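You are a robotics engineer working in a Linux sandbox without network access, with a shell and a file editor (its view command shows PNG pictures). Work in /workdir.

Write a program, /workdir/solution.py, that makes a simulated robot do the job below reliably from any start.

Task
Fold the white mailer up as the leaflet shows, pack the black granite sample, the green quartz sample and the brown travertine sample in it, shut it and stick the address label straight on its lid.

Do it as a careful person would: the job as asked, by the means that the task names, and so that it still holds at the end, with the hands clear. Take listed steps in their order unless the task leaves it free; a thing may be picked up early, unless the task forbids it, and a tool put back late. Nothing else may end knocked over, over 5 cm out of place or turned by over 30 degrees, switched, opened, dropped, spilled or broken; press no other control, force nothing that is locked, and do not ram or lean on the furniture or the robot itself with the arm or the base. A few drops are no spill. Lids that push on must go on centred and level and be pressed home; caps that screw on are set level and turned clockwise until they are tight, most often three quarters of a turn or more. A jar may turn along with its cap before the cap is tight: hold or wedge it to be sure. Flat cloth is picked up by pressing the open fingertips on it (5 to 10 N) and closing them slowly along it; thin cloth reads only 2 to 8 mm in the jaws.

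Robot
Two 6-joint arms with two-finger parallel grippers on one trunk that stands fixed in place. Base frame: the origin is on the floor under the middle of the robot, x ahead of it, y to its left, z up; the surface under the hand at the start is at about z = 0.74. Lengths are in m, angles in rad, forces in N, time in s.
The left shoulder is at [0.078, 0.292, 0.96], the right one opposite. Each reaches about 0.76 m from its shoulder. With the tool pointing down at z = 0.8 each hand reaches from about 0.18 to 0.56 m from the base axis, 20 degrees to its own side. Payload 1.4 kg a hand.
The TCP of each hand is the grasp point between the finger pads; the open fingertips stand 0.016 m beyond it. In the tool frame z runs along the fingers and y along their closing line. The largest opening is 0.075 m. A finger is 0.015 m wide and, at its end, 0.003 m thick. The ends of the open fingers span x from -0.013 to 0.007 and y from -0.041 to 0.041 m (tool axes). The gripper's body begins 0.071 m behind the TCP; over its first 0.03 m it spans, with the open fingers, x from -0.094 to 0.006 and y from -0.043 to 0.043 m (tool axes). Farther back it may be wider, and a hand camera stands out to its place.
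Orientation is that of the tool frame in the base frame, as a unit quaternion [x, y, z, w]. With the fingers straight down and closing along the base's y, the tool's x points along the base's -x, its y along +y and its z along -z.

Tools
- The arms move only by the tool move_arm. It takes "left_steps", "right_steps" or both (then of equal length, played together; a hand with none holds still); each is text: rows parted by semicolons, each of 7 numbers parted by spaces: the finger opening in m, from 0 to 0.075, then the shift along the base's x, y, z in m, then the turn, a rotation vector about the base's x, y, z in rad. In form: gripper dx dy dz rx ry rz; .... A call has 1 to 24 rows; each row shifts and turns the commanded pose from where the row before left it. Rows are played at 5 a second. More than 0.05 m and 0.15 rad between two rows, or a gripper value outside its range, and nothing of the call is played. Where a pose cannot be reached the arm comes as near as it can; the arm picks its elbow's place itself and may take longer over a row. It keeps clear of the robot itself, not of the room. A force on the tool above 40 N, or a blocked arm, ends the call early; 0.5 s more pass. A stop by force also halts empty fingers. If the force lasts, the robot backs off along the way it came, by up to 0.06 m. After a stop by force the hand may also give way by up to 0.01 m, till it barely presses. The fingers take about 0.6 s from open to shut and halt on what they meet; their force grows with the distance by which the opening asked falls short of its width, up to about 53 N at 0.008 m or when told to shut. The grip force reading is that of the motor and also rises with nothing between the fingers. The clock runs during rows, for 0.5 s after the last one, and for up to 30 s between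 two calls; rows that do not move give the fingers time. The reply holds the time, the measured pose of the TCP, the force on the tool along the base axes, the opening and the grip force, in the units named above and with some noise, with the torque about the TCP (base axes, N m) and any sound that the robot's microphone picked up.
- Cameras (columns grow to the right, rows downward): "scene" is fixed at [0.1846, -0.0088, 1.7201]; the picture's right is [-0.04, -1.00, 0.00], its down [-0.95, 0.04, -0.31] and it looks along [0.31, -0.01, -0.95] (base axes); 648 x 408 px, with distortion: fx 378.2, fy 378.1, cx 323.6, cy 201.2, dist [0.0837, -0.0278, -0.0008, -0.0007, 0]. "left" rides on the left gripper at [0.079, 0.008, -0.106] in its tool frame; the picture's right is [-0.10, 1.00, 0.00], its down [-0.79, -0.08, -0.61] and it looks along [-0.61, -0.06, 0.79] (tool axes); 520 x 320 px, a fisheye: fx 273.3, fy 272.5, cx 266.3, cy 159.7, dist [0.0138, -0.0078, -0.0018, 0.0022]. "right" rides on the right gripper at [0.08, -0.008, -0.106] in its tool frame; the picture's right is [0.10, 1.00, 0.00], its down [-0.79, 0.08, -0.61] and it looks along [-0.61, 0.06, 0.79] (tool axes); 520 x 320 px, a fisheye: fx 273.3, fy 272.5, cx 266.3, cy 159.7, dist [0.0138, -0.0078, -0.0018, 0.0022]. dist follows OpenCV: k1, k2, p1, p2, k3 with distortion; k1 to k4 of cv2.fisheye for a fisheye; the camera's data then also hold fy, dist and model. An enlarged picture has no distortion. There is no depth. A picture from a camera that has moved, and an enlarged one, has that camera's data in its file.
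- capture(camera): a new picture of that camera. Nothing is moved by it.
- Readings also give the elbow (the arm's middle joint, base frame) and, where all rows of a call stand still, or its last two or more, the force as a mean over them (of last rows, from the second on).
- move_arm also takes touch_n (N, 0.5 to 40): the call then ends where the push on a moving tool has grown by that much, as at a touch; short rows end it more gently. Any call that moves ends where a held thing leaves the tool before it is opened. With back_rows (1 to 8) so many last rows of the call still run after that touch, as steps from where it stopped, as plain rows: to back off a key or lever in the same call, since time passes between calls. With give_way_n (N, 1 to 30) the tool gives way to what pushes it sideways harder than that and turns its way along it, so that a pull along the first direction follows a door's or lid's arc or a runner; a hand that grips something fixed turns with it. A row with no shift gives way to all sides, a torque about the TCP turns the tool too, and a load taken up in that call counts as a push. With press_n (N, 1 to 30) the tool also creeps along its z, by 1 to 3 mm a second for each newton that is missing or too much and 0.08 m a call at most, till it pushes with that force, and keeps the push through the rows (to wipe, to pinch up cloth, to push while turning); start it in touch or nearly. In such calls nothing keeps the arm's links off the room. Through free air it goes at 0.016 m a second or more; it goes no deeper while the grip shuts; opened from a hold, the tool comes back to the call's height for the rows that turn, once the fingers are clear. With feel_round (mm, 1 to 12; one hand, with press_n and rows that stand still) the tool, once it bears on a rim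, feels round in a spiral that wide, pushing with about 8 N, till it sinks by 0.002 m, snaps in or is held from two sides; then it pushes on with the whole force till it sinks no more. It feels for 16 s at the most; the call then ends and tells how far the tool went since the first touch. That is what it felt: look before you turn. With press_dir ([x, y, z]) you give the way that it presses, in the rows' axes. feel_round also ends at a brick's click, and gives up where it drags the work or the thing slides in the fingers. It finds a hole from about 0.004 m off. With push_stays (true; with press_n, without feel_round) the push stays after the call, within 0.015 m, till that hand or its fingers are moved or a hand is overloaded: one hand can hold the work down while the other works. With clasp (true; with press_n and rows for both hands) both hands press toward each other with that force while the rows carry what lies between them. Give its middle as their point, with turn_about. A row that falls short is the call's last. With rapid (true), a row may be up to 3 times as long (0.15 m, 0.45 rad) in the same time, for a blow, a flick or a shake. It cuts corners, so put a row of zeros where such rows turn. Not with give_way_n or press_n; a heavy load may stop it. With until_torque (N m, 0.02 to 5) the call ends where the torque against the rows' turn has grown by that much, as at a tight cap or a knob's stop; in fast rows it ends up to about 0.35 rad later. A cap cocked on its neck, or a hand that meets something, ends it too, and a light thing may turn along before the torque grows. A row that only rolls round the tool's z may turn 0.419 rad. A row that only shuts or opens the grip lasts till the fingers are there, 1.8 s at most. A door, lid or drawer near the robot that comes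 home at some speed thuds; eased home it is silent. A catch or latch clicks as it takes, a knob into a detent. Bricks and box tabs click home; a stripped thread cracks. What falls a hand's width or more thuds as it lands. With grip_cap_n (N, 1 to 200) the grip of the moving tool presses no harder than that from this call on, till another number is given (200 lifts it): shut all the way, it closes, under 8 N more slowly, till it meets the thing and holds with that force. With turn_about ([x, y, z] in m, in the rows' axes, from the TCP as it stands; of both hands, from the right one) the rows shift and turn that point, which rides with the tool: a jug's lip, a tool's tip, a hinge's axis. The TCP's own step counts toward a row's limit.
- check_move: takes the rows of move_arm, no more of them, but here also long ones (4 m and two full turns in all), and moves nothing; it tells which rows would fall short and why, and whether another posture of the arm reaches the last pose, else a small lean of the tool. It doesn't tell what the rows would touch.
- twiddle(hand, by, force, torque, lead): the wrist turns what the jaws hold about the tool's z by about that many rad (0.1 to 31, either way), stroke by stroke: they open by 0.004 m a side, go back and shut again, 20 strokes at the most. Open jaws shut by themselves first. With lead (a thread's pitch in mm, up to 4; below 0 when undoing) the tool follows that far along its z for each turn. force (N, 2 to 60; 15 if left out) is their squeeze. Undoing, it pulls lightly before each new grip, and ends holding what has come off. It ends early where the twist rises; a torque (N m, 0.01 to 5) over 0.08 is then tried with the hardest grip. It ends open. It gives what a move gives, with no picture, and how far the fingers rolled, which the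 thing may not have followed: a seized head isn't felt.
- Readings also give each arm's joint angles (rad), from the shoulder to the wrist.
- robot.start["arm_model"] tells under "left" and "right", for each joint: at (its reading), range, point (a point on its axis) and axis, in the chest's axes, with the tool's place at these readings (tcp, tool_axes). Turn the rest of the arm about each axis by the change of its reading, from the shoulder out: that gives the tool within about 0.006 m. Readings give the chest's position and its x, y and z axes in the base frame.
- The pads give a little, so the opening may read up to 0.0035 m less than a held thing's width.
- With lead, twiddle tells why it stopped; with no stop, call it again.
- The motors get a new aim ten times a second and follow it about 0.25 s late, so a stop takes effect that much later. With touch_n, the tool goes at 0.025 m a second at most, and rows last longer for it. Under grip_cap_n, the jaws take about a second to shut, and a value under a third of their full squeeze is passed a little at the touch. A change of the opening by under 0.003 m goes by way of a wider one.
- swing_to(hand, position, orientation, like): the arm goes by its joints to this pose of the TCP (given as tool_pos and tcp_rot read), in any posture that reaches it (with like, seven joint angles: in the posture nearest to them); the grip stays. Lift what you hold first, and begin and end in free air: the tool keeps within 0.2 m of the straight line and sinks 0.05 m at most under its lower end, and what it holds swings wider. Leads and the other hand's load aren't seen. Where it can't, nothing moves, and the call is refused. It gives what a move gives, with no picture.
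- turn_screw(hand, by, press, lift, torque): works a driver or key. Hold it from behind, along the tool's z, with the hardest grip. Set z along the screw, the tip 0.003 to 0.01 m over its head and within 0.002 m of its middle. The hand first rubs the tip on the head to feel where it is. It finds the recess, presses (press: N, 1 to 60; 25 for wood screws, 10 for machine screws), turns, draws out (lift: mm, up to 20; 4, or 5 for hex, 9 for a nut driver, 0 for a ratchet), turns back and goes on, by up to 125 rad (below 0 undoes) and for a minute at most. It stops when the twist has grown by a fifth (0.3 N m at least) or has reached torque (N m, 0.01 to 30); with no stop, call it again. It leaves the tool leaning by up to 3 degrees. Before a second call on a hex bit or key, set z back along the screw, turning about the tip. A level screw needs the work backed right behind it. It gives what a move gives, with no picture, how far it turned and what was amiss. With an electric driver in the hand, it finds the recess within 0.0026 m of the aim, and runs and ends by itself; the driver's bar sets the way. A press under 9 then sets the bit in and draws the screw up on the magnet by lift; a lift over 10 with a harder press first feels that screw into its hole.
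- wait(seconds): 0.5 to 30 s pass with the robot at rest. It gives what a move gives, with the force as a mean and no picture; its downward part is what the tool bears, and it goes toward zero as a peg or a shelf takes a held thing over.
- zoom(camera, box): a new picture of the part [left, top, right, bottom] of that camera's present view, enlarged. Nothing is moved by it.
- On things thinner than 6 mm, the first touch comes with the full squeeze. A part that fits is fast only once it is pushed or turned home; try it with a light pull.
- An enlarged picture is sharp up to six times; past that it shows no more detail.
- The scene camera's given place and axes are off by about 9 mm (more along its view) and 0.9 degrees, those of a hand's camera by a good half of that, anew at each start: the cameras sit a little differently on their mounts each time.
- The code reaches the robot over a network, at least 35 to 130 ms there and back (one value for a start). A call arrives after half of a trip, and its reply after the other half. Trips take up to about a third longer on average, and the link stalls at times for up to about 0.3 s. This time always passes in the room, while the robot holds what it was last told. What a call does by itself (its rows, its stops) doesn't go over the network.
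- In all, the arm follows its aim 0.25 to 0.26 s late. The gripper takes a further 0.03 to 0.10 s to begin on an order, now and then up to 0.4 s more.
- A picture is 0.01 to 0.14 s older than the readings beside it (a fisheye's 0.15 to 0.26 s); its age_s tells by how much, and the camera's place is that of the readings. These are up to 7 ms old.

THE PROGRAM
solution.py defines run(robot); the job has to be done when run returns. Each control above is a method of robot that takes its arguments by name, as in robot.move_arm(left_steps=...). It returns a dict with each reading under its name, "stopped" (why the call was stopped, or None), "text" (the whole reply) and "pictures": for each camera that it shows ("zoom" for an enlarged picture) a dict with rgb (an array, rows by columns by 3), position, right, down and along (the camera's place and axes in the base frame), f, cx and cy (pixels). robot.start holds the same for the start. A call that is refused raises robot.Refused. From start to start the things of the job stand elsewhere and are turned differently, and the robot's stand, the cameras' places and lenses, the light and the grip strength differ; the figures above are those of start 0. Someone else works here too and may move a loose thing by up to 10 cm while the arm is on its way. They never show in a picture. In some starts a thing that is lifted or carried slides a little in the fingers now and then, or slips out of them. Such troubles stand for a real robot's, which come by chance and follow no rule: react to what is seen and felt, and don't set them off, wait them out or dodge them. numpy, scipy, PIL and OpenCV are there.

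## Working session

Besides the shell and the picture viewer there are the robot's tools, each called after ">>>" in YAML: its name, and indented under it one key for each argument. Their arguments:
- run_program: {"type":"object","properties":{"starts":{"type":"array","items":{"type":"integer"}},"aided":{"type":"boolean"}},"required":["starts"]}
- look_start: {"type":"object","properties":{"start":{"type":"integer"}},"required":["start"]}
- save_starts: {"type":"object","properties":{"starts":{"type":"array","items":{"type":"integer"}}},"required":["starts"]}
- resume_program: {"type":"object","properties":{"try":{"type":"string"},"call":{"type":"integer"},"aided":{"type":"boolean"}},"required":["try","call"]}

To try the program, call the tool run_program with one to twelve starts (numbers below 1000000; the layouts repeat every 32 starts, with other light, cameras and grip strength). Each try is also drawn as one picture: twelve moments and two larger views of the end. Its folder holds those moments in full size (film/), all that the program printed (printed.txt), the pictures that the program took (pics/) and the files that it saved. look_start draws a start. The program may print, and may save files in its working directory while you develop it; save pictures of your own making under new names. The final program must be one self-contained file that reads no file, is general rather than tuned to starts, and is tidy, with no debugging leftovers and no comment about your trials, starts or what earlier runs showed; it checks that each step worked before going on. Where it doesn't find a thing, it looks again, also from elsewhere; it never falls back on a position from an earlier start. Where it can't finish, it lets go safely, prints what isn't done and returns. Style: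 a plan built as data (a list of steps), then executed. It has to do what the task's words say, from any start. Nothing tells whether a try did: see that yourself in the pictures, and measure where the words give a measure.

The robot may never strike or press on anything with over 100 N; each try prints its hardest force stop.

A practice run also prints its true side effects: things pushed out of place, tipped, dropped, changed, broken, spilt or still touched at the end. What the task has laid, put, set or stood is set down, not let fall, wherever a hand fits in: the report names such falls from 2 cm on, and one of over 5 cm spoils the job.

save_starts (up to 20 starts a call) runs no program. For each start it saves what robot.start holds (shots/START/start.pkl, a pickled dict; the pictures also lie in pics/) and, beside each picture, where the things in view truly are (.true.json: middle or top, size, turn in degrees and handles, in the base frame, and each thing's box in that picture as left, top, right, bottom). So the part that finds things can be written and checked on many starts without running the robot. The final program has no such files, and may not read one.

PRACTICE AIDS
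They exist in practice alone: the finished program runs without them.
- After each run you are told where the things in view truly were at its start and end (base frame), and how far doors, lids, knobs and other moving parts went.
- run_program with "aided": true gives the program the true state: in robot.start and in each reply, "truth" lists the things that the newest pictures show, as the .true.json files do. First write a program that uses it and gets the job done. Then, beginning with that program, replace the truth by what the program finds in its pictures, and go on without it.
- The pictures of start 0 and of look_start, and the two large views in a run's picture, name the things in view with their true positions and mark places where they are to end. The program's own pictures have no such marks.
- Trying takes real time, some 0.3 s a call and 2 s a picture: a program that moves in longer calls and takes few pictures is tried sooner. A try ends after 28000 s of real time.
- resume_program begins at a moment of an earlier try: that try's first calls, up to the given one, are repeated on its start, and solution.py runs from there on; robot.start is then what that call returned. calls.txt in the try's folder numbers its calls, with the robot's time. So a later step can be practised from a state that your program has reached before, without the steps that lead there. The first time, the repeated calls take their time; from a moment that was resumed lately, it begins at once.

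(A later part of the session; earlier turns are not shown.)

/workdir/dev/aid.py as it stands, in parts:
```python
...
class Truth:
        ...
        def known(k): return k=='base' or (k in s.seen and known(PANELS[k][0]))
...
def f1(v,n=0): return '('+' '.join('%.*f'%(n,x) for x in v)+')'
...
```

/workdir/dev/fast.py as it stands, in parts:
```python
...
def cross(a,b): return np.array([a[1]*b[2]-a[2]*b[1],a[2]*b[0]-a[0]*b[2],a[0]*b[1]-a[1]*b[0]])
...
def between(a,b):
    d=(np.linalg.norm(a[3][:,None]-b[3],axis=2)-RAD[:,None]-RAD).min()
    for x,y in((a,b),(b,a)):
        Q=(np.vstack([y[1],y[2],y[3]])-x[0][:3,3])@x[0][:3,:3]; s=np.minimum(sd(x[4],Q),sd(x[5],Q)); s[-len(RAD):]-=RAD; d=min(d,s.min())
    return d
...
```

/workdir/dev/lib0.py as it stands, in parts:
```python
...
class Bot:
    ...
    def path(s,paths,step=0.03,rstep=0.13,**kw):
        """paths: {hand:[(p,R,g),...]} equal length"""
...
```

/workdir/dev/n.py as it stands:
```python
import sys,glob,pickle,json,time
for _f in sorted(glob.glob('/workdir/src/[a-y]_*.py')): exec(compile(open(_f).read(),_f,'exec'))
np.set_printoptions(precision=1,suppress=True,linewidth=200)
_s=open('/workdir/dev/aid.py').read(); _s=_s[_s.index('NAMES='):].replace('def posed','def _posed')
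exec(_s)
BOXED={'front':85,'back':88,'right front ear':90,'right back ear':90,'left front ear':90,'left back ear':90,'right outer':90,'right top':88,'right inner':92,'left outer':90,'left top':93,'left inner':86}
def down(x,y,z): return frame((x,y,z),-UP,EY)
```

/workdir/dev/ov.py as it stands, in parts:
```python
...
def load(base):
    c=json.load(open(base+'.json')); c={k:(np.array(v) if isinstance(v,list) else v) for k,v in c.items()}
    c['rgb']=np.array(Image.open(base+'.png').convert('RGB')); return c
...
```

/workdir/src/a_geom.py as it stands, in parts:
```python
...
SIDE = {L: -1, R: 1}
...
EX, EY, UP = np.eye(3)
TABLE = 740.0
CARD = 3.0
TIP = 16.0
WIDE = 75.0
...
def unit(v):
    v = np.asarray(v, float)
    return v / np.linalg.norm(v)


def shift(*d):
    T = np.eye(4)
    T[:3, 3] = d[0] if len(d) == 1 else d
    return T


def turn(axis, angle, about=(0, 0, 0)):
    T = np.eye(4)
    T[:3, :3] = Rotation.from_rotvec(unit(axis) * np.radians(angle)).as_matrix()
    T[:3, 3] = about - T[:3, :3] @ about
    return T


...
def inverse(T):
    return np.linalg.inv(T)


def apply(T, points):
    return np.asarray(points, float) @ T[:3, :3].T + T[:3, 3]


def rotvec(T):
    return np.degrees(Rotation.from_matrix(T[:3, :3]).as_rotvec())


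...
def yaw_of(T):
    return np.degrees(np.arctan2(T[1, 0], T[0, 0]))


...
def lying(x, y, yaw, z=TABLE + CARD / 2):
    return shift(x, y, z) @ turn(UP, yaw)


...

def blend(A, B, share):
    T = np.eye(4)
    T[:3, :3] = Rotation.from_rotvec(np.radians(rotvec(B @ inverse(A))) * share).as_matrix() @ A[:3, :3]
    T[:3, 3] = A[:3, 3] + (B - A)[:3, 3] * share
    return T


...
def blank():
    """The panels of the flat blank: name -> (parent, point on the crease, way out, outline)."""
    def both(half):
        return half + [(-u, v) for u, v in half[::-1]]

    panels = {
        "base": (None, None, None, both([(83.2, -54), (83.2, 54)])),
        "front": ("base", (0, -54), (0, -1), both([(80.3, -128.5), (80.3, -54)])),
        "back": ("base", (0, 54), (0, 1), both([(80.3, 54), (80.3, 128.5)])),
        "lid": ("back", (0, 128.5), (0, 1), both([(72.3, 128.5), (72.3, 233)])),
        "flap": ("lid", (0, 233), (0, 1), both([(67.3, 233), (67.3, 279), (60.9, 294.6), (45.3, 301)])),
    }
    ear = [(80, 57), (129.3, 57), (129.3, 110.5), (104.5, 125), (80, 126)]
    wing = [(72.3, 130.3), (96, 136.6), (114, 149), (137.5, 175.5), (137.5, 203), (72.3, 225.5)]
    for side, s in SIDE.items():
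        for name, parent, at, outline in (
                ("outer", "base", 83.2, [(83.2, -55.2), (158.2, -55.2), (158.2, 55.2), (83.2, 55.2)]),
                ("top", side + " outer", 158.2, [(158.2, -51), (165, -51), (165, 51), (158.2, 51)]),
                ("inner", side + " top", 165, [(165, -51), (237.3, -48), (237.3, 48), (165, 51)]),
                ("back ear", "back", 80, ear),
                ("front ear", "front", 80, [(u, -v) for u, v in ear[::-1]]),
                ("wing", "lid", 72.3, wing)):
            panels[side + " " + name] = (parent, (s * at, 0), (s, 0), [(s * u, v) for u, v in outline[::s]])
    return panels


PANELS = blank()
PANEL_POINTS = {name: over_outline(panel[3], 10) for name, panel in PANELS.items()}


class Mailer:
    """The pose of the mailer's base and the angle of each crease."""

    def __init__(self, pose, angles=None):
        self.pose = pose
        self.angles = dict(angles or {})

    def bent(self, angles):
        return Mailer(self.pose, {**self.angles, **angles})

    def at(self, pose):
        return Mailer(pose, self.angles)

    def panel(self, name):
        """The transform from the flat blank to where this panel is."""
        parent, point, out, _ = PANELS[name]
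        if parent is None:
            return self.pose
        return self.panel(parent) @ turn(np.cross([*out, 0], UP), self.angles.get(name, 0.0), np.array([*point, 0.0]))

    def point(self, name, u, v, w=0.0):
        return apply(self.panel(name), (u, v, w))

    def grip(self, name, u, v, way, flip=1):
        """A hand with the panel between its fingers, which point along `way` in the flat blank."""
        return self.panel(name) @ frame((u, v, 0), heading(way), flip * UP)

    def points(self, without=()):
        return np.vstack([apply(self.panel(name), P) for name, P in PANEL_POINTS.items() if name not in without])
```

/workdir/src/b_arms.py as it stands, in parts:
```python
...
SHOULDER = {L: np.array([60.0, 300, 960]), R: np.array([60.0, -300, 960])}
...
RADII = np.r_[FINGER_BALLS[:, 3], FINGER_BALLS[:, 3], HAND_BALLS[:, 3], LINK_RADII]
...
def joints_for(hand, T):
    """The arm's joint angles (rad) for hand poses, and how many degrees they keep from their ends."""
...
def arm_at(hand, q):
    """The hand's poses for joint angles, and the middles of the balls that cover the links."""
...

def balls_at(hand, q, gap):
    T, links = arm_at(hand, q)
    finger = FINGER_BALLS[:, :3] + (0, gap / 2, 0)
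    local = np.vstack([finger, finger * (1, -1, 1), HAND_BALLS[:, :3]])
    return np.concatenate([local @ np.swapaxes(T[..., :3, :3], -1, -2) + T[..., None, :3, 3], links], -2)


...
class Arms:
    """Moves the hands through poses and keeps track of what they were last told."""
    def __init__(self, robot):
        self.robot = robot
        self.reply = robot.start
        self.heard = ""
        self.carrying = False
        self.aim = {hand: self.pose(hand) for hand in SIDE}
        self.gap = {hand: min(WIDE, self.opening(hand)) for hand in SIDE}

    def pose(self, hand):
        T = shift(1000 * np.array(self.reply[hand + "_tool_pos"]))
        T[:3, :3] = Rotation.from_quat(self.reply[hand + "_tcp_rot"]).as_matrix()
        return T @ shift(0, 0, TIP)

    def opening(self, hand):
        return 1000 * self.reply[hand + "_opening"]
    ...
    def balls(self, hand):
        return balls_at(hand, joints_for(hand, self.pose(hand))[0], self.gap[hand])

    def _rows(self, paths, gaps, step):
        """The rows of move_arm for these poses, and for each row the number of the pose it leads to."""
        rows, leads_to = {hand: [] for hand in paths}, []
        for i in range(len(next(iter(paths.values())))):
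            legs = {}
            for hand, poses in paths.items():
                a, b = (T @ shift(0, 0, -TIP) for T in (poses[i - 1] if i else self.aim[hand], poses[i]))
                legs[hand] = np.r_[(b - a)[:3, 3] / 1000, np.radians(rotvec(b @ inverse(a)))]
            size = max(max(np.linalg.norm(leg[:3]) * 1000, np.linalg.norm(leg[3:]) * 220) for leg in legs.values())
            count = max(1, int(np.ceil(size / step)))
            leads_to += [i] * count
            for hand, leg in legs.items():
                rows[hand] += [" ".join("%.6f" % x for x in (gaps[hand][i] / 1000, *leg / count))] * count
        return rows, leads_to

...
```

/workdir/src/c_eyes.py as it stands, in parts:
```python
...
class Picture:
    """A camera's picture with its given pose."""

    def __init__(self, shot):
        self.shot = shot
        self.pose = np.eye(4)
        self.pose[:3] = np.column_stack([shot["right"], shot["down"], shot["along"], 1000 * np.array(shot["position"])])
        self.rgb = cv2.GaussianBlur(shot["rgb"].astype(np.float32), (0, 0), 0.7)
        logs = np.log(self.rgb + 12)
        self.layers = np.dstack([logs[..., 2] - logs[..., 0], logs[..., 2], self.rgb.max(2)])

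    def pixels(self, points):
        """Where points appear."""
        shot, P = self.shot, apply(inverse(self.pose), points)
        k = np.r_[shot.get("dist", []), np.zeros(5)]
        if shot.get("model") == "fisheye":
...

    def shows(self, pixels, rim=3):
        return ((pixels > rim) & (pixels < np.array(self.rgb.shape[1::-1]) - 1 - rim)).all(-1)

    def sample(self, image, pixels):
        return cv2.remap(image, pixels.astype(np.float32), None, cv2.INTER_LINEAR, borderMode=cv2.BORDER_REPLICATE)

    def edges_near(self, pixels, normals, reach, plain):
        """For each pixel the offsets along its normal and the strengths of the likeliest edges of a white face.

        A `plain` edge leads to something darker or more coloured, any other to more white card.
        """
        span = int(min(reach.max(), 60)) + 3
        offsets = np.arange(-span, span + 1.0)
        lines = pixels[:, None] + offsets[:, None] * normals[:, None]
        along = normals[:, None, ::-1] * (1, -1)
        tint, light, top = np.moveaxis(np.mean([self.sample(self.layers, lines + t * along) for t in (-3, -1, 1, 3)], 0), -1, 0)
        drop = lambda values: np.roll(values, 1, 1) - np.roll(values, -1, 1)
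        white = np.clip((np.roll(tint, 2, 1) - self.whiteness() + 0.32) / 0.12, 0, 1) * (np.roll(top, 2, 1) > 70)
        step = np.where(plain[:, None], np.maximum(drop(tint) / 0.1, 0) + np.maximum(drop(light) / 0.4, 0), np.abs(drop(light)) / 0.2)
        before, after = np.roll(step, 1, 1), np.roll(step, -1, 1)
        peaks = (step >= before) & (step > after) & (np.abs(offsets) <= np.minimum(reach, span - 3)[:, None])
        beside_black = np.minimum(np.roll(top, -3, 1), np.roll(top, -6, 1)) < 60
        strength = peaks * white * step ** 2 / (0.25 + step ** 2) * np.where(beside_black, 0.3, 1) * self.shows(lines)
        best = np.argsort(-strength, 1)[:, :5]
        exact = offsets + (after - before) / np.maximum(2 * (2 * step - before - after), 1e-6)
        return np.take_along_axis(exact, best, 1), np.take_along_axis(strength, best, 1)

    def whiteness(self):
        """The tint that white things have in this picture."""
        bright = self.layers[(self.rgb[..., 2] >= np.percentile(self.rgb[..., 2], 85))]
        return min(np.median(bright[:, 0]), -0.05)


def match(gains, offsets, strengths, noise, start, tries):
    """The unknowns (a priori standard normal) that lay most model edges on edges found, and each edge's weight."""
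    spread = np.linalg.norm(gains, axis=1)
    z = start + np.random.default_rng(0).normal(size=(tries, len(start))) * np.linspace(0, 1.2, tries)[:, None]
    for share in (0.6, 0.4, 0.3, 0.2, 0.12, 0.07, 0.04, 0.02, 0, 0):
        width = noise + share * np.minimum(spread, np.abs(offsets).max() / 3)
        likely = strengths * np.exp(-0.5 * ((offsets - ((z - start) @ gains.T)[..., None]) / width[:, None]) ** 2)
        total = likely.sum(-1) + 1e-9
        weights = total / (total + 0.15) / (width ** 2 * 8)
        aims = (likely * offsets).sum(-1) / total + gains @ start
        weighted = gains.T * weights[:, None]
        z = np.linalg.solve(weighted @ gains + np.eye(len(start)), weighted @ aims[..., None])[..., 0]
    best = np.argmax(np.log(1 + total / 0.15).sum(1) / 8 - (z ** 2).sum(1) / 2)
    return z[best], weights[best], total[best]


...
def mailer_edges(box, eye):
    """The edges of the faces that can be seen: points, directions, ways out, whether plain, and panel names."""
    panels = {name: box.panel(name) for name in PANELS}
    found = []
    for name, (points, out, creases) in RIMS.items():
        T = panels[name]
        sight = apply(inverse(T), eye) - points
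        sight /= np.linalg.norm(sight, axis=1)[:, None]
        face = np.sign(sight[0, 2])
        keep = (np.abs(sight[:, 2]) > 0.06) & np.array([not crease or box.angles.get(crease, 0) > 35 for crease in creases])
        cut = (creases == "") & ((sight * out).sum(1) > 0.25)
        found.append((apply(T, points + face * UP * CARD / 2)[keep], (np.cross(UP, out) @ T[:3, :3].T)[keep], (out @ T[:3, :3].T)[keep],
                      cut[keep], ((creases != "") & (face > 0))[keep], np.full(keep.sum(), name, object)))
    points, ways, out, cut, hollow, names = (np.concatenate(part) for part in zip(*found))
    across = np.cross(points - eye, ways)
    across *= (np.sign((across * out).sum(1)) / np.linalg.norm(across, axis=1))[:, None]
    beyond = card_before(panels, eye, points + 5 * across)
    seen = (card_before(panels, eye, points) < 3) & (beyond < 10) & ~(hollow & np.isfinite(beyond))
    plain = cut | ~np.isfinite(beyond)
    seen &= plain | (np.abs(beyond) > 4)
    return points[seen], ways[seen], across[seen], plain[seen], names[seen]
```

View /tmp/m2.png

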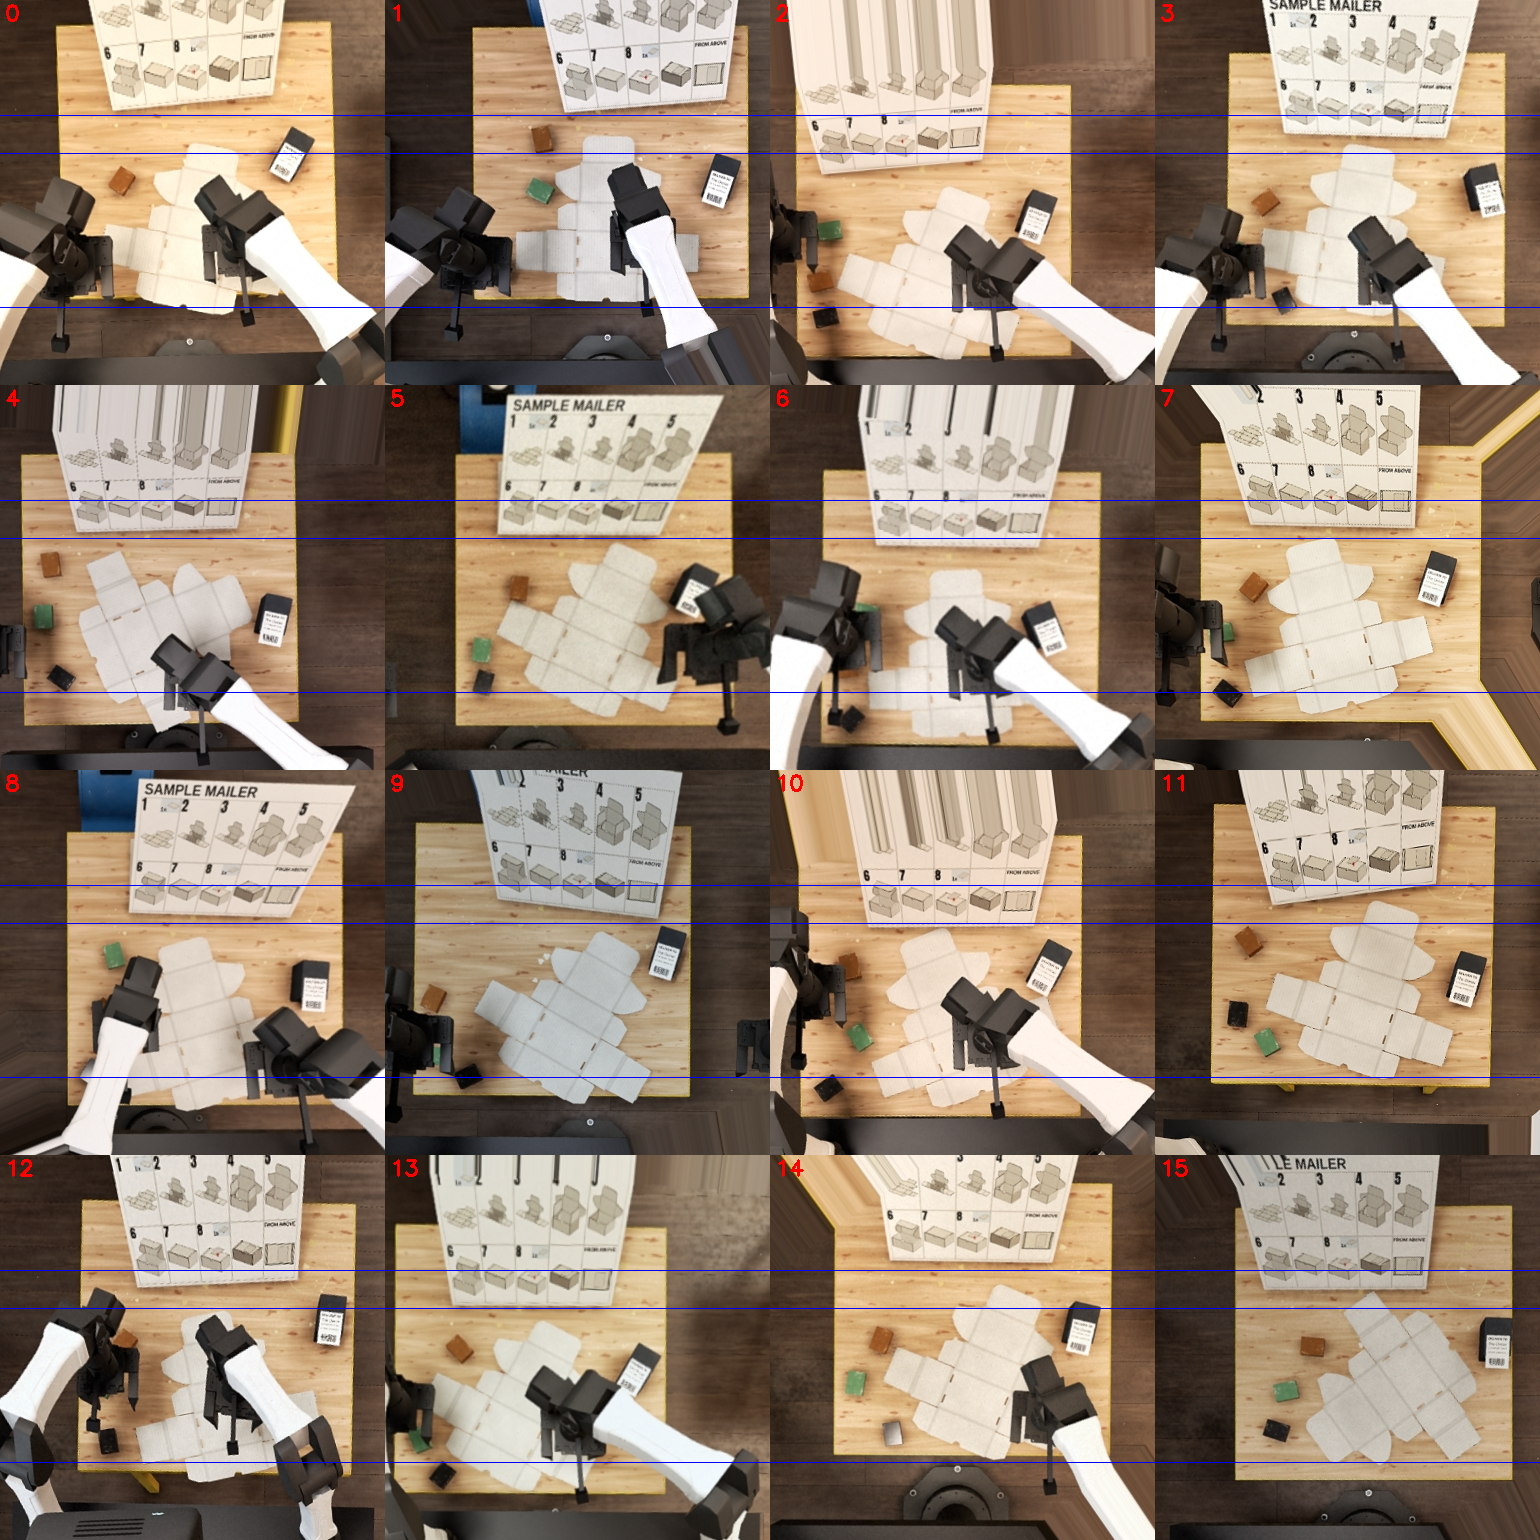

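```bash
cd /workdir && python3 - <<'E'
s=open('src/a_geom.py').read()
s=s.replace('''def turn(axis, angle, about=(0, 0, 0)):
    T = np.eye(4)
    T[:3, :3] = Rotation.from_rotvec(unit(axis) * np.radians(angle)).as_matrix()
    T[:3, 3] = about - T[:3, :3] @ about
    return T
''','''def spun(vector, about=(0, 0, 0)):
    """The turn by a rotation vector about a point."""
    T = np.eye(4)
    T[:3, :3] = cv2.Rodrigues(np.radians(np.array(vector, float)))[0]
    T[:3, 3] = about - T[:3, :3] @ about
    return T


def turn(axis, angle, about=(0, 0, 0)):
    return spun(unit(axis) * angle, about)


def nudge(six, about=(0, 0, 0)):
    return shift(six[:3]) @ spun(six[3:], about)
''')
s=s.replace('''def blend(A, B, share):
    T = np.eye(4)
    T[:3, :3] = Rotation.from_rotvec(np.radians(rotvec(B @ inverse(A))) * share).as_matrix() @ A[:3, :3]
    T[:3, 3] = A[:3, 3] + (B - A)[:3, 3] * share
    return T
''','''def between(A, B):
    """The shift and the rotation vector that lead from one pose to another."""
    return np.r_[(B - A)[:3, 3], rotvec(B @ inverse(A))]


def blend(A, B, share):
    return nudge(between(A, B) * share, A[:3, 3]) @ A
''')
s=s.replace('''        self.angles = dict(angles or {})
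''','''        self.angles = {**dict.fromkeys(CREASES, 0.0), **(angles or {})}
        self.known = {"base": pose}
''')
s=s.replace('''        parent, point, out, _ = PANELS[name]
        if parent is None:
            return self.pose
        return self.panel(parent) @ turn(np.cross([*out, 0], UP), self.angles.get(name, 0.0), np.array([*point, 0.0]))
''','''        if name not in self.known:
            parent, point, out, _ = PANELS[name]
            self.known[name] = self.panel(parent) @ turn((out[1], -out[0], 0), self.angles[name], (*point, 0))
        return self.known[name]

    def faces(self):
        return [apply(self.panel(name), np.pad(panel[3], ((0, 0), (0, 1)))) for name, panel in PANELS.items()]
''')
s=s.replace('''PANEL_POINTS = {''','''CREASES = list(PANELS)[1:]
PANEL_POINTS = {''')
s=s.replace('''both([(67.3, 233), (67.3, 279), (60.9, 294.6), (45.3, 301)])''','''both([(67.3, 233), (67.3, 280), (64.6, 290.1), (56.4, 298.3), (46.3, 301)])''')
s=s.replace('''class Mailer:''','''def hangs_on(name, crease):
    return name is not None and (name == crease or hangs_on(PANELS[name][0], crease))


class Mailer:''')
open('src/a_geom.py','w').write(s)

s=open('src/b_arms.py').read()
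s=s.replace('''def balls_at(''','''def joints_moved(hand, T, offsets):
    q = joints_for(hand, T)[0]
    return arm_at(hand, q + np.radians(offsets))[0] @ inverse(arm_at(hand, q)[0]) @ T


def truly(hand, T, errors):
    """Where a hand is that reads as T, given the errors of the arm's joints and of its foot."""
    return nudge(errors[6:], SHOULDER[hand]) @ joints_moved(hand, T, errors[:6])


def as_read(hand, T, errors):
    return joints_moved(hand, inverse(nudge(errors[6:], SHOULDER[hand])) @ T, -errors[:6])


def balls_at(''')
s=s.replace('''        self.aim = {hand: self.pose(hand) for hand in SIDE}
''','''        self.errors = {hand: np.zeros(12) for hand in SIDE}
        self.aim = {hand: self.pose(hand) for hand in SIDE}
''')
s=s.replace('''        return T @ shift(0, 0, TIP)

''','''        return truly(hand, T @ shift(0, 0, TIP), self.errors[hand])

    def correct(self, hand, errors):
        self.aim[hand] = truly(hand, as_read(hand, self.aim[hand], self.errors[hand]), errors)
        self.errors[hand] = errors.copy()

''')
s=s.replace('''(T @ shift(0, 0, -TIP) for T in (poses[i - 1] if i else self.aim[hand], poses[i]))''','''(as_read(hand, T, self.errors[hand]) @ shift(0, 0, -TIP) for T in (poses[i - 1] if i else self.aim[hand], poses[i]))''')
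open('src/b_arms.py','w').write(s)

s=open('src/c_eyes.py').read()
s=s.replace('''    """A camera's picture with its given pose."""

    def __init__(self, shot):
        self.shot = shot
        self.pose = np.eye(4)
        self.pose[:3] = np.column_stack([shot["right"], shot["down"], shot["along"], 1000 * np.array(shot["position"])])
''','''    """A camera's picture, with the pose it came with and the one it is believed to have."""

    def __init__(self, shot, camera="scene"):
        self.shot, self.camera = shot, camera
        self.pose = self.given = np.eye(4)
        self.given[:3] = np.column_stack([shot["right"], shot["down"], shot["along"], 1000 * np.array(shot["position"])])
        self.free = np.pad(np.full(np.array(shot["rgb"].shape[:2]) - 6, 255, np.uint8), 3)
''')
s=s.replace('''self.rgb.max(2)])
''','''self.rgb.max(2)])
        bright = self.rgb[..., 2] >= np.percentile(self.rgb[..., 2], 88)
        self.white = min(np.median(self.layers[bright][:, 0]), -0.05)
''')
s=s.replace('''    def shows(self, pixels, rim=3):
        return ((pixels > rim) & (pixels < np.array(self.rgb.shape[1::-1]) - 1 - rim)).all(-1)
''','''    def blot(self, balls, radii):
        """Marks what balls hide."""
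        depths = apply(inverse(self.pose), balls)[:, 2]
        distances = np.linalg.norm(balls - self.pose[:3, 3], axis=1)
        for pixel, radius, depth, distance in zip(self.pixels(balls), radii, depths, distances):
            if depth > radius + 15:
                cv2.circle(self.free, tuple(int(c) for c in pixel), int(self.shot["f"] * radius / distance), 0, -1)

    def shows(self, pixels):
        return self.sample(self.free, pixels) > 200
''')
s=s.replace('''        return cv2.remap(image, pixels.astype(np.float32), None, cv2.INTER_LINEAR, borderMode=cv2.BORDER_REPLICATE)
''','''        spots = np.clip(pixels, -9, 9999).astype(np.float32).reshape(len(pixels), -1, 2)
        values = cv2.remap(image, spots, None, cv2.INTER_LINEAR, borderMode=cv2.BORDER_REPLICATE)
        return values.reshape(pixels.shape[:-1] + image.shape[2:])
''')
s=s.replace('self.whiteness()','self.white')
i=s.index('    def whiteness'); j=s.index('def match(')
s=s[:i].rstrip()+'\n\n\n'+s[j:]
s=s.replace("box.angles.get(crease, 0)","box.angles[crease]")
s+='''

class TopView:
    """A picture laid out on a level plane, with x down the rows and y along them."""

    def __init__(self, picture, middle, reach, grain):
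        self.middle, self.grain, self.eye = np.array(middle, float), grain, picture.pose[:3, 3]
        self.half = int(reach / grain)
        self.points = self.middle + grain * np.mgrid[-self.half:self.half + 1, -self.half:self.half + 1, :1].transpose(1, 2, 3, 0)[:, :, 0]
        pixels = picture.pixels(self.points)
        self.known = picture.shows(pixels)
        self.rgb = picture.sample(picture.rgb, pixels)
        tint, _, self.light = np.moveaxis(picture.sample(picture.layers, pixels), -1, 0)
        self.white = np.clip((tint - picture.white + 0.22) / 0.08, -1, 1) * (self.light > 85) - (self.light <= 85)

    def cover(self, shapes, rim=0):
        """What convex shapes hide, with a rim round it."""
        mask = np.zeros(self.known.shape, np.uint8)
        for points in shapes:
            rays = points - self.eye
            spots = (self.eye + rays * (self.middle[2] - self.eye[2]) / rays[:, 2:] - self.middle) / self.grain + self.half
            cv2.fillConvexPoly(mask, cv2.convexHull(np.round(16 * spots[:, 1::-1]).astype(np.int32)), 1, shift=4)
        return cv2.distanceTransform(1 - mask, cv2.DIST_L2, 5) * self.grain <= rim if rim else mask > 0

    def pattern(self, shapes, rim):
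        """Positive on the shapes and negative round them."""
        within = self.cover(shapes)
        around = self.cover(shapes, rim) & ~within
        return within / within.sum() - around / around.sum()

    def find(self, fields, patterns, yaws, height):
        """The level pose at which the patterns, made for a pose, agree best with the fields, and how well."""
        best = (None, -np.inf)
        for yaw in yaws:
            pose, score = lying(*self.middle[:2], yaw, height), 0
            for field, pattern in zip(fields, patterns(pose)):
                size = np.abs(np.argwhere(pattern) - self.half).max()
                kernel = pattern[self.half - size:self.half + size + 1, self.half - size:self.half + size + 1]
                score += cv2.filter2D((field * self.known).astype(np.float32), -1, kernel, borderType=cv2.BORDER_CONSTANT)
            if score.max() > best[1]:
                best = (lying(*self.points.reshape(-1, 3)[score.argmax(), :2], yaw, height), score.max())
        return best


# ---------------------------------------------------------------- knowing where things are

UNKNOWNS = {"pose": slice(0, 6), "creases": slice(6, 22), "scene": slice(22, 28), L: slice(28, 46), R: slice(46, 64)}
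ARM_DOUBT = [4, 4, 7, 0.6, 0.6, 0.6] + [0.7, 0.8, 1, 2, 2, 2] + [7, 5, 2.5, 0.3, 0.7, 0.3]
FIRST_DOUBT = np.r_[15, 15, 0.1, 0.03, 0.03, 4, np.full(16, 0.1), 7, 7, 10, 0.8, 0.8, 0.8, ARM_DOUBT, ARM_DOUBT]
FINGERTIP = np.array([3.7, 1.2, 0])


class Eyes:
    """A Kalman filter for the mailer's pose and creases and the errors of cameras and arms, fed with edges."""

    def __init__(self, robot, arms):
        self.robot, self.arms = robot, arms
        self.box = Mailer(lying(430, 0, -90))
        self.errors = np.zeros(len(FIRST_DOUBT))
        self.doubt = np.diag(FIRST_DOUBT ** 2)
        self.mount = {hand: inverse(arms.pose(hand)) @ Picture(robot.start["pictures"][hand]).given for hand in SIDE}
        self.whole = Picture(robot.start["pictures"]["scene"])
        self.changed = {}
        self.clutter = []

    def camera_pose(self, picture, errors):
        own = errors[UNKNOWNS[picture.camera]]
        if picture.camera == "scene":
            return nudge(own, picture.given[:3, 3]) @ picture.given
        mount = self.mount[picture.camera]
        return truly(picture.camera, picture.given @ inverse(mount), own[6:]) @ mount @ nudge(own[:6])

    def take(self, camera="scene", around=None):
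        """A new picture, from the scene camera enlarged round some points if they are given."""
        if around is None:
            picture = Picture(self.robot.capture(camera=camera)["pictures"][camera], camera)
        else:
            self.whole.pose = self.camera_pose(self.whole, self.errors)
            pixels, size = self.whole.pixels(around), np.array(self.whole.rgb.shape[1::-1])
            low = np.clip(pixels.min(0) - 16, 0, size - 40)
            high = np.clip(pixels.max(0) + 16, low + 39, size - 1)
            picture = Picture(self.robot.zoom(camera="scene", box=[int(c) for c in (*low, *high)])["pictures"]["zoom"])
        picture.pose = self.camera_pose(picture, self.errors)
        for hand in SIDE:
            picture.blot(self.arms.balls(hand), RADII * (0.8 if hand == camera else 1.1))
        return picture

    def _edges(self, picture, box):
        """The mailer's edges in view: points, pixels, normals, pixels moved per mm, whether plain, and panel names."""
        points, ways, across, plain, names = mailer_edges(box, picture.pose[:3, 3])
        pixels = picture.pixels(points)
        normals = (picture.pixels(points + 0.1 * ways) - pixels)[:, ::-1] * (1, -1)
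        normals /= np.linalg.norm(normals, axis=1)[:, None] + 1e-12
        scale = ((picture.pixels(points + 0.1 * across) - pixels) * normals).sum(1, keepdims=True) / 0.1
        seen = picture.shows(pixels)
        return [part[seen] for part in (points, pixels, normals * np.sign(scale), np.abs(scale) * across, plain, names)]

    def _gains(self, picture, box, errors, points, slopes, names):
        """How far each edge moves in the picture with each of the unknowns."""
        def turning(axis, about):
            return (np.cross(np.radians(axis), points - about) * slopes).sum(1)

        gains = np.zeros((len(points), len(errors)))
        gains[:, :3] = slopes @ box.pose[:3, :3]
        gains[:, 3:6] = np.transpose([turning(axis, box.pose[:3, 3]) for axis in box.pose[:3, :3].T])
        for i, crease in enumerate(CREASES, 6):
            _, at, out, _ = PANELS[crease]
            moved = np.isin(names, [name for name in PANELS if hangs_on(name, crease)])
            gains[:, i] = moved * turning(box.panel(crease)[:3, :3] @ (out[1], -out[0], 0), box.point(crease, *at))
        here = self.camera_pose(picture, errors)
        for i in np.arange(len(errors))[UNKNOWNS[picture.camera]]:
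            step = between(here, self.camera_pose(picture, errors + 0.01 * np.eye(len(errors))[i])) / 0.01
            gains[:, i] = -slopes @ step[:3] - turning(step[3:], here[:3, 3])
        return gains

    def _fit(self, pictures):
        """The mailer, errors and doubt that the pictures lead to, and the share of the edges that they bear out."""
        count = len(self.errors)
        root = np.linalg.cholesky(self.doubt + 1e-9 * np.eye(count))
        z = np.zeros(count + 6 * len(pictures))

        def state():
            change = root @ z[:count]
            angles = {name: self.box.angles[name] + more for name, more in zip(CREASES, change[UNKNOWNS["creases"]])}
            return Mailer(self.box.pose @ nudge(change[:6]), angles), self.errors + change

        for tries, reach in ((48, 2.5), (16, 1), (1, 0.3), (1, 0.1)):
            box, errors = state()
            rows = []
            for k, picture in enumerate(pictures):
                own = slice(count + 6 * k, count + 6 * k + 6)
                shake = np.repeat((0.3, 0.01) if picture.camera == "scene" else (0.8, 0.2), 3)
                pose = self.camera_pose(picture, errors)
                picture.pose = nudge(z[own] * shake, pose[:3, 3]) @ pose
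                points, pixels, normals, slopes, plain, names = self._edges(picture, box)
                if len(points) >= 20:
                    gains = np.zeros((len(points), len(z)))
                    gains[:, :count] = self._gains(picture, box, errors, points, slopes, names) @ root
                    gains[:, own] = -np.c_[slopes, np.cross(points - pose[:3, 3], np.radians(slopes))] * shake
                    found = picture.edges_near(pixels, normals, 4 + reach * np.linalg.norm(gains, axis=1), plain)
                    rows.append((gains, *found, np.hypot(0.7, 0.5 * np.linalg.norm(slopes, axis=1)), plain))
            if not rows:
                return self.box, self.errors, self.doubt, 0.0
            gains, offsets, strengths, noise, plain = (np.concatenate(part) for part in zip(*rows))
            _, sizes, basis = np.linalg.svd(gains, full_matrices=False)
            basis = basis[sizes > 0.05]
            found, weights, agreement = match(gains @ basis.T, offsets, strengths, noise, basis @ z, tries)
            z = found @ basis
        left = np.linalg.inv((gains.T * weights) @ gains + np.eye(len(z)))[:count, :count]
        return *state(), root @ left @ root.T, np.sum(agreement[plain] > 0.3) / (plain.sum() + 8)

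    def _likeness(self, pictures, box, crease):
        """How well the pictures bear out the panels that hang on a crease."""
        total = 0
        for picture in pictures:
            _, pixels, normals, slopes, plain, names = self._edges(picture, box)
            own = np.isin(names, [name for name in PANELS if hangs_on(name, crease)])
            if own.any():
                width = 1 + 1.3 * np.linalg.norm(slopes[own], axis=1)
                offsets, strengths = picture.edges_near(pixels[own], normals[own], 3 * width, plain[own])
                likely = (strengths * np.exp(-0.5 * (offsets / width[:, None]) ** 2)).max(1)
                total += np.sum((likely - 0.3) * np.where(plain[own], 1, 0.3))
        return total

    def _accept(self, box, errors, doubt):
        self.box, self.errors, self.doubt = box, errors, doubt
        for hand in SIDE:
            self.arms.correct(hand, errors[UNKNOWNS[hand]][6:])

    def _forget(self, index, spread):
        self.doubt[index], self.doubt[:, index] = 0, 0
        self.doubt[index, index] = np.square(spread)

    def expect(self, angles, spread=10):
        """Notes creases that have been worked on, with the angles that they should have now."""
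        self.box = self.box.bent(angles)
        for crease in angles:
            self._forget(6 + CREASES.index(crease), spread)
        self.changed.update(angles)

    def expect_pose(self, pose, slide, twist, tilt=0.2):
        self.box = self.box.at(pose)
        self._forget(np.arange(6), (slide, slide, 1.5 * tilt, tilt, tilt, twist))

    def spread(self, crease):
        return np.sqrt(np.diag(self.doubt)[6 + CREASES.index(crease)])

    def learn(self, pictures):
        """Takes in pictures of a mailer that has not moved; False if they do not show it."""
        *state, support = self._fit(pictures)
        if support > 0.55:
            self._accept(*state)
        return support > 0.55

    def search(self, yaws):
        """Looks for the mailer all over the table."""
        view = TopView(self.take(), (500, 0, TABLE + CARD), 480, 4)
        pose, _ = view.find([view.white], lambda at: [view.pattern(self.box.at(at).faces(), 30)], yaws, TABLE + CARD / 2)
        self.expect_pose(pose, 15, 4)

    def look(self, *hands, slide=6, tilt=0.2, carried=False):
        """Finds the mailer again, by the scene camera and the cameras of these hands; None if they do not show it."""
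        pose = self.box.pose if carried else lying(*self.box.pose[:2, 3], yaw_of(self.box.pose))
        self.expect_pose(pose, slide, slide / 2, tilt)
        self.doubt[6:22, 6:22] += 2.5 ** 2 * np.eye(16)
        for again in (False, True):
            if again:
                self.search(yaw_of(pose) + np.arange(-45, 46, 5))
            pictures = [self.take(around=self.box.points())] + [self.take(hand) for hand in hands]
            for crease in sorted(self.changed, key=CREASES.index):
                box = self._fit(pictures)[0]
                angles = np.arange(-12.0, 124, 3)
                scores = [self._likeness(pictures, box.bent({crease: angle}), crease) for angle in angles]
                best = np.argmax(scores - np.minimum(np.abs(angles - self.changed[crease]) / 10, 4))
                self.box = self.box.bent({crease: angles[best]})
            if self.learn(pictures):
                self.changed = {}
                return self.box
            if carried:
                break
        self.expect_pose(pose, slide, slide / 2, tilt)
        return None

    def learn_fingertips(self, hand, pictures):
        """Sets a hand's camera right by where its open fingertips are in pictures with changing backgrounds."""
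        picture, light = pictures[0], np.max([picture.layers[..., 2] for picture in pictures], 0)
        own = np.arange(UNKNOWNS[hand].start, UNKNOWNS[hand].start + 6)

        def pixel(tip, errors):
            picture.pose = self.mount[hand] @ nudge(errors)
            return picture.pixels(tip)

        for side in (-1, 1):
            tip = (FINGERTIP + (0, WIDE / 2, 0)) * (1, side, 1)
            guess = pixel(tip, self.errors[own])
            spots = guess + np.mgrid[-16:16:0.25, -16:16:0.25].T
            dark = picture.sample(light, spots) < 150
            if dark[:8].any() or not dark[-8:].any():
                continue
            top = np.argmax(dark.any(1))
            found = np.array([spots[top:top + 6][dark[top:top + 6]][:, 0].mean(), spots[top, 0, 1]])
            gains = np.zeros((2, len(self.errors)))
            gains[:, own] = np.transpose([pixel(tip, self.errors[own] + 0.01 * e) - guess for e in np.eye(6)]) / 0.01
            trust = self.doubt @ gains.T @ np.linalg.inv(gains @ self.doubt @ gains.T + 0.7 ** 2 * np.eye(2))
            change = trust @ (found - guess)
            self._accept(self.box.at(self.box.pose @ nudge(change[:6])), self.errors + change, self.doubt - trust @ gains @ self.doubt)
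'''
open('src/c_eyes.py','w').write(s)
E
cat > dev/cal4.py <<'E'
import sys; sys.path.insert(0,'/workdir/dev')
from n import *
from cal import draw
class Replay:
    def __init__(s,k,d): s.start=pickle.load(open(f'/workdir/shots/{k}/start.pkl','rb')); s.d=d; s.cur=None
    def capture(s,camera): return {'pictures':{camera:(s.d['shots'][0] if camera=='scene' else s.cur)['pic']}}
    def zoom(s,camera,box): return {'pictures':{'zoom':s.d['shots'][1]['pic']}}
def rd(r,h):
    H=shift(1000*np.array(r[h+'_tool_pos'])); H[:3,:3]=Rotation.from_quat(r[h+'_tcp_rot']).as_matrix(); return H@shift(0,0,TIP)
res=pickle.load(open('/tmp/cal.pkl','rb'))
if __name__=='__main__':
  N=int(sys.argv[1])
  for k in (0,2,7):
    d=pickle.load(open(f'/workdir/runs/085_start{k}/data.pkl','rb')); r=Replay(k,d); a=Arms(r); e=Eyes(r,a); a.reply=d['shots'][0]['read']; t0=time.time()
    e.search(np.arange(0,360,5)); print(k,'search',f1(between(d['M'],e.box.pose)),'%.1fs'%(time.time()-t0)); print(e.learn([e.take(around=e.box.points())]),f1(between(d['M'],e.box.pose),1))
    for h in SIDE:
        pics=[]; shots=[s for s in d['shots'] if s['tag']==h]
        for s in shots[:N]:
            r.cur=s; a.reply=s['read']; p=e.take(h); pics.append(p); t0=time.time(); print('%.2f'%e._fit([p])[3],end=' '); t1=time.time()-t0; e.learn([p])
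        b=e.errors.copy(); e.learn_fingertips(h,pics); print('%.2fs'%t1,f1(e.errors[UNKNOWNS[h]],1),'tips changed',f1((e.errors-b)[UNKNOWNS[h]][:6],1))
    G=d['M']@inverse(e.box.pose); print('  gauge',f1(between(d['M'],e.box.pose),1))
    for h in SIDE:
        shots=[s for s in d['shots'] if s['tag']==h]; out=[]
        for s,x in list(zip(shots,[x for x in res if x['s']==k and x['h']==h]))[N if N<12 else 0:]:
            p=Picture(s['pic'],h); true=nudge(x['x'],x['H'][:3,3])@x['T0']; est=G@e.camera_pose(p,e.errors); tip=inverse(e.mount[h]); out.append(between(true@tip,est@tip))
        print('  ',h,'rms',f1(np.sqrt((np.array(out)**2).mean(0)),1))
E
cd dev && python3 cal4.py 6 && python3 cal4.py 12 | grep -v search
```

```text
0 search (13 19 0 0 0 3) 0.4s
True (11.3 12.7 -0.0 0.0 -0.0 1.6)
0.90 0.94 0.94 0.87 0.93 0.87 0.11s (2.1 1.1 0.3 -0.5 -0.6 -0.4 0.9 0.2 0.3 -0.0 -0.9 0.2 1.9 1.7 -1.2 0.1 -0.4 0.2) tips changed (0.9 1.2 1.8 0.0 -0.0 0.0)
0.81 0.88 0.93 0.89 0.88 0.93 0.11s (2.8 -2.4 8.3 0.3 0.7 -0.0 0.7 -0.3 0.3 -0.1 -3.5 -0.6 4.3 3.5 -1.6 0.1 -0.0 0.1) tips changed (-0.6 0.8 1.7 0.0 0.1 -0.1)
  gauge (3.5 -0.5 0.0 -0.0 0.1 0.2)
   left rms (0.7 1.3 0.8 0.3 0.2 0.3)
   right rms (1.4 1.3 1.0 0.2 0.3 0.3)
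2 search (5 13 0 0 0 0) 0.4s
True (1.3 9.6 -0.0 0.0 -0.0 0.2)
0.95 0.88 0.78 0.94 0.90 0.84 0.09s (-1.8 2.2 -4.5 0.4 -0.0 -0.2 0.1 -0.1 1.2 2.7 1.5 -1.8 5.7 1.6 -1.0 0.2 -0.5 0.0) tips changed (0.6 -0.5 3.7 0.0 0.1 -0.1)
0.77 0.92 0.88 0.77 0.92 0.87 0.10s (5.1 3.1 5.1 -0.7 -0.5 -0.2 0.6 0.4 0.7 -2.1 -0.8 -1.0 -6.7 2.8 1.1 -0.0 -0.6 0.1) tips changed (1.0 -0.9 3.3 0.1 -0.3 0.3)
  gauge (-2.8 3.5 -0.0 0.0 0.1 0.6)
   left rms (0.4 1.4 0.6 0.2 0.2 0.3)
   right rms (0.6 1.1 1.0 0.2 0.2 0.2)
7 search (10 10 0 0 0 0) 0.4s
True (-2.3 0.5 0.0 0.0 -0.1 -0.2)
0.94 0.83 0.94 0.95 0.91 0.86 0.10s (4.4 5.6 -10.1 -0.1 0.9 -0.2 -0.3 -0.2 0.7 -2.0 0.2 -0.7 -4.2 0.4 -0.2 0.0 -0.5 -0.1) tips changed (-1.0 1.3 0.9 0.1 0.2 -0.3)
0.88 0.90 0.90 0.87 0.91 0.91 0.11s (-4.5 -1.0 2.5 0.2 0.1 -0.0 -0.4 0.4 0.4 1.5 1.5 -1.1 4.0 -1.6 -1.7 -0.2 -0.7 -0.1) tips changed (-1.2 1.5 1.0 0.1 0.1 -0.0)
  gauge (-1.2 0.6 0.0 0.1 0.1 -0.2)
   left rms (0.6 1.0 0.8 0.2 0.2 0.2)
   right rms (1.8 1.6 2.0 0.4 0.3 0.3)
True (11.3 12.7 -0.0 0.0 -0.0 1.6)
0.90 0.94 0.94 0.87 0.93 0.87 0.89 0.91 0.94 0.91 0.75 0.94 0.11s (2.1 1.2 -0.1 -0.5 -0.5 -0.4 1.0 0.3 0.2 -0.2 -1.1 -0.1 1.6 1.6 -0.9 0.3 -0.4 0.2) tips changed (0.5 0.4 1.3 0.0 -0.1 0.1)
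0.81 0.88 0.93 0.89 0.88 0.93 0.92 0.84 0.94 0.90 0.93 0.95 0.09s (3.0 -2.3 7.8 0.3 0.7 -0.0 0.7 -0.3 0.4 -0.3 -3.3 -0.6 4.3 3.6 -1.5 -0.1 -0.0 0.1) tips changed (-0.8 0.6 1.0 0.0 0.1 -0.1)
  gauge (3.2 -0.6 0.0 -0.1 0.1 0.2)
   left rms (0.9 0.9 0.7 0.2 0.1 0.2)
   right rms (1.1 1.2 0.6 0.2 0.3 0.3)
True (1.3 9.6 -0.0 0.0 -0.0 0.2)
0.95 0.88 0.78 0.94 0.90 0.84 0.95 0.91 0.94 0.94 0.91 0.95 0.10s (-2.1 2.5 -5.4 0.5 0.0 -0.1 0.2 -0.0 1.3 2.6 1.4 -1.7 5.8 1.5 -1.0 0.1 -0.5 0.0) tips changed (0.4 -0.3 1.7 0.0 0.1 -0.1)
0.77 0.92 0.88 0.77 0.92 0.87 0.94 0.91 0.93 0.89 0.78 0.88 0.09s (5.2 2.9 4.8 -0.7 -0.5 -0.2 0.5 0.6 0.5 -2.1 -0.6 -1.1 -7.6 3.3 1.1 -0.1 -0.7 0.1) tips changed (1.1 0.2 1.7 0.1 -0.3 0.3)
  gauge (-2.7 3.9 -0.0 0.1 0.1 0.6)
   left rms (0.9 0.9 0.5 0.2 0.2 0.2)
   right rms (1.1 1.1 0.6 0.2 0.2 0.2)
True (-2.3 0.5 0.0 0.0 -0.1 -0.2)
0.94 0.83 0.94 0.95 0.91 0.86 0.94 0.85 0.95 0.95 0.92 0.86 0.12s (4.6 5.6 -10.6 -0.1 0.8 -0.2 -0.3 -0.2 0.8 -2.3 0.3 -0.8 -4.0 0.4 0.3 0.1 -0.4 -0.1) tips changed (-0.7 0.7 0.8 0.0 0.2 -0.2)
0.88 0.90 0.90 0.87 0.92 0.91 0.90 0.86 0.89 0.90 0.91 0.87 0.10s (-4.1 -1.0 2.0 0.3 -0.0 -0.0 -0.5 0.6 0.7 1.1 1.9 -1.3 4.3 -1.4 -1.2 -0.3 -1.0 -0.1) tips changed (-0.8 1.6 0.5 0.1 0.1 -0.0)
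  gauge (-1.1 0.7 0.0 0.1 0.0 -0.1)
   left rms (0.7 1.0 0.5 0.1 0.1 0.2)
   right rms (1.6 1.3 1.0 0.3 0.2 0.2)
```

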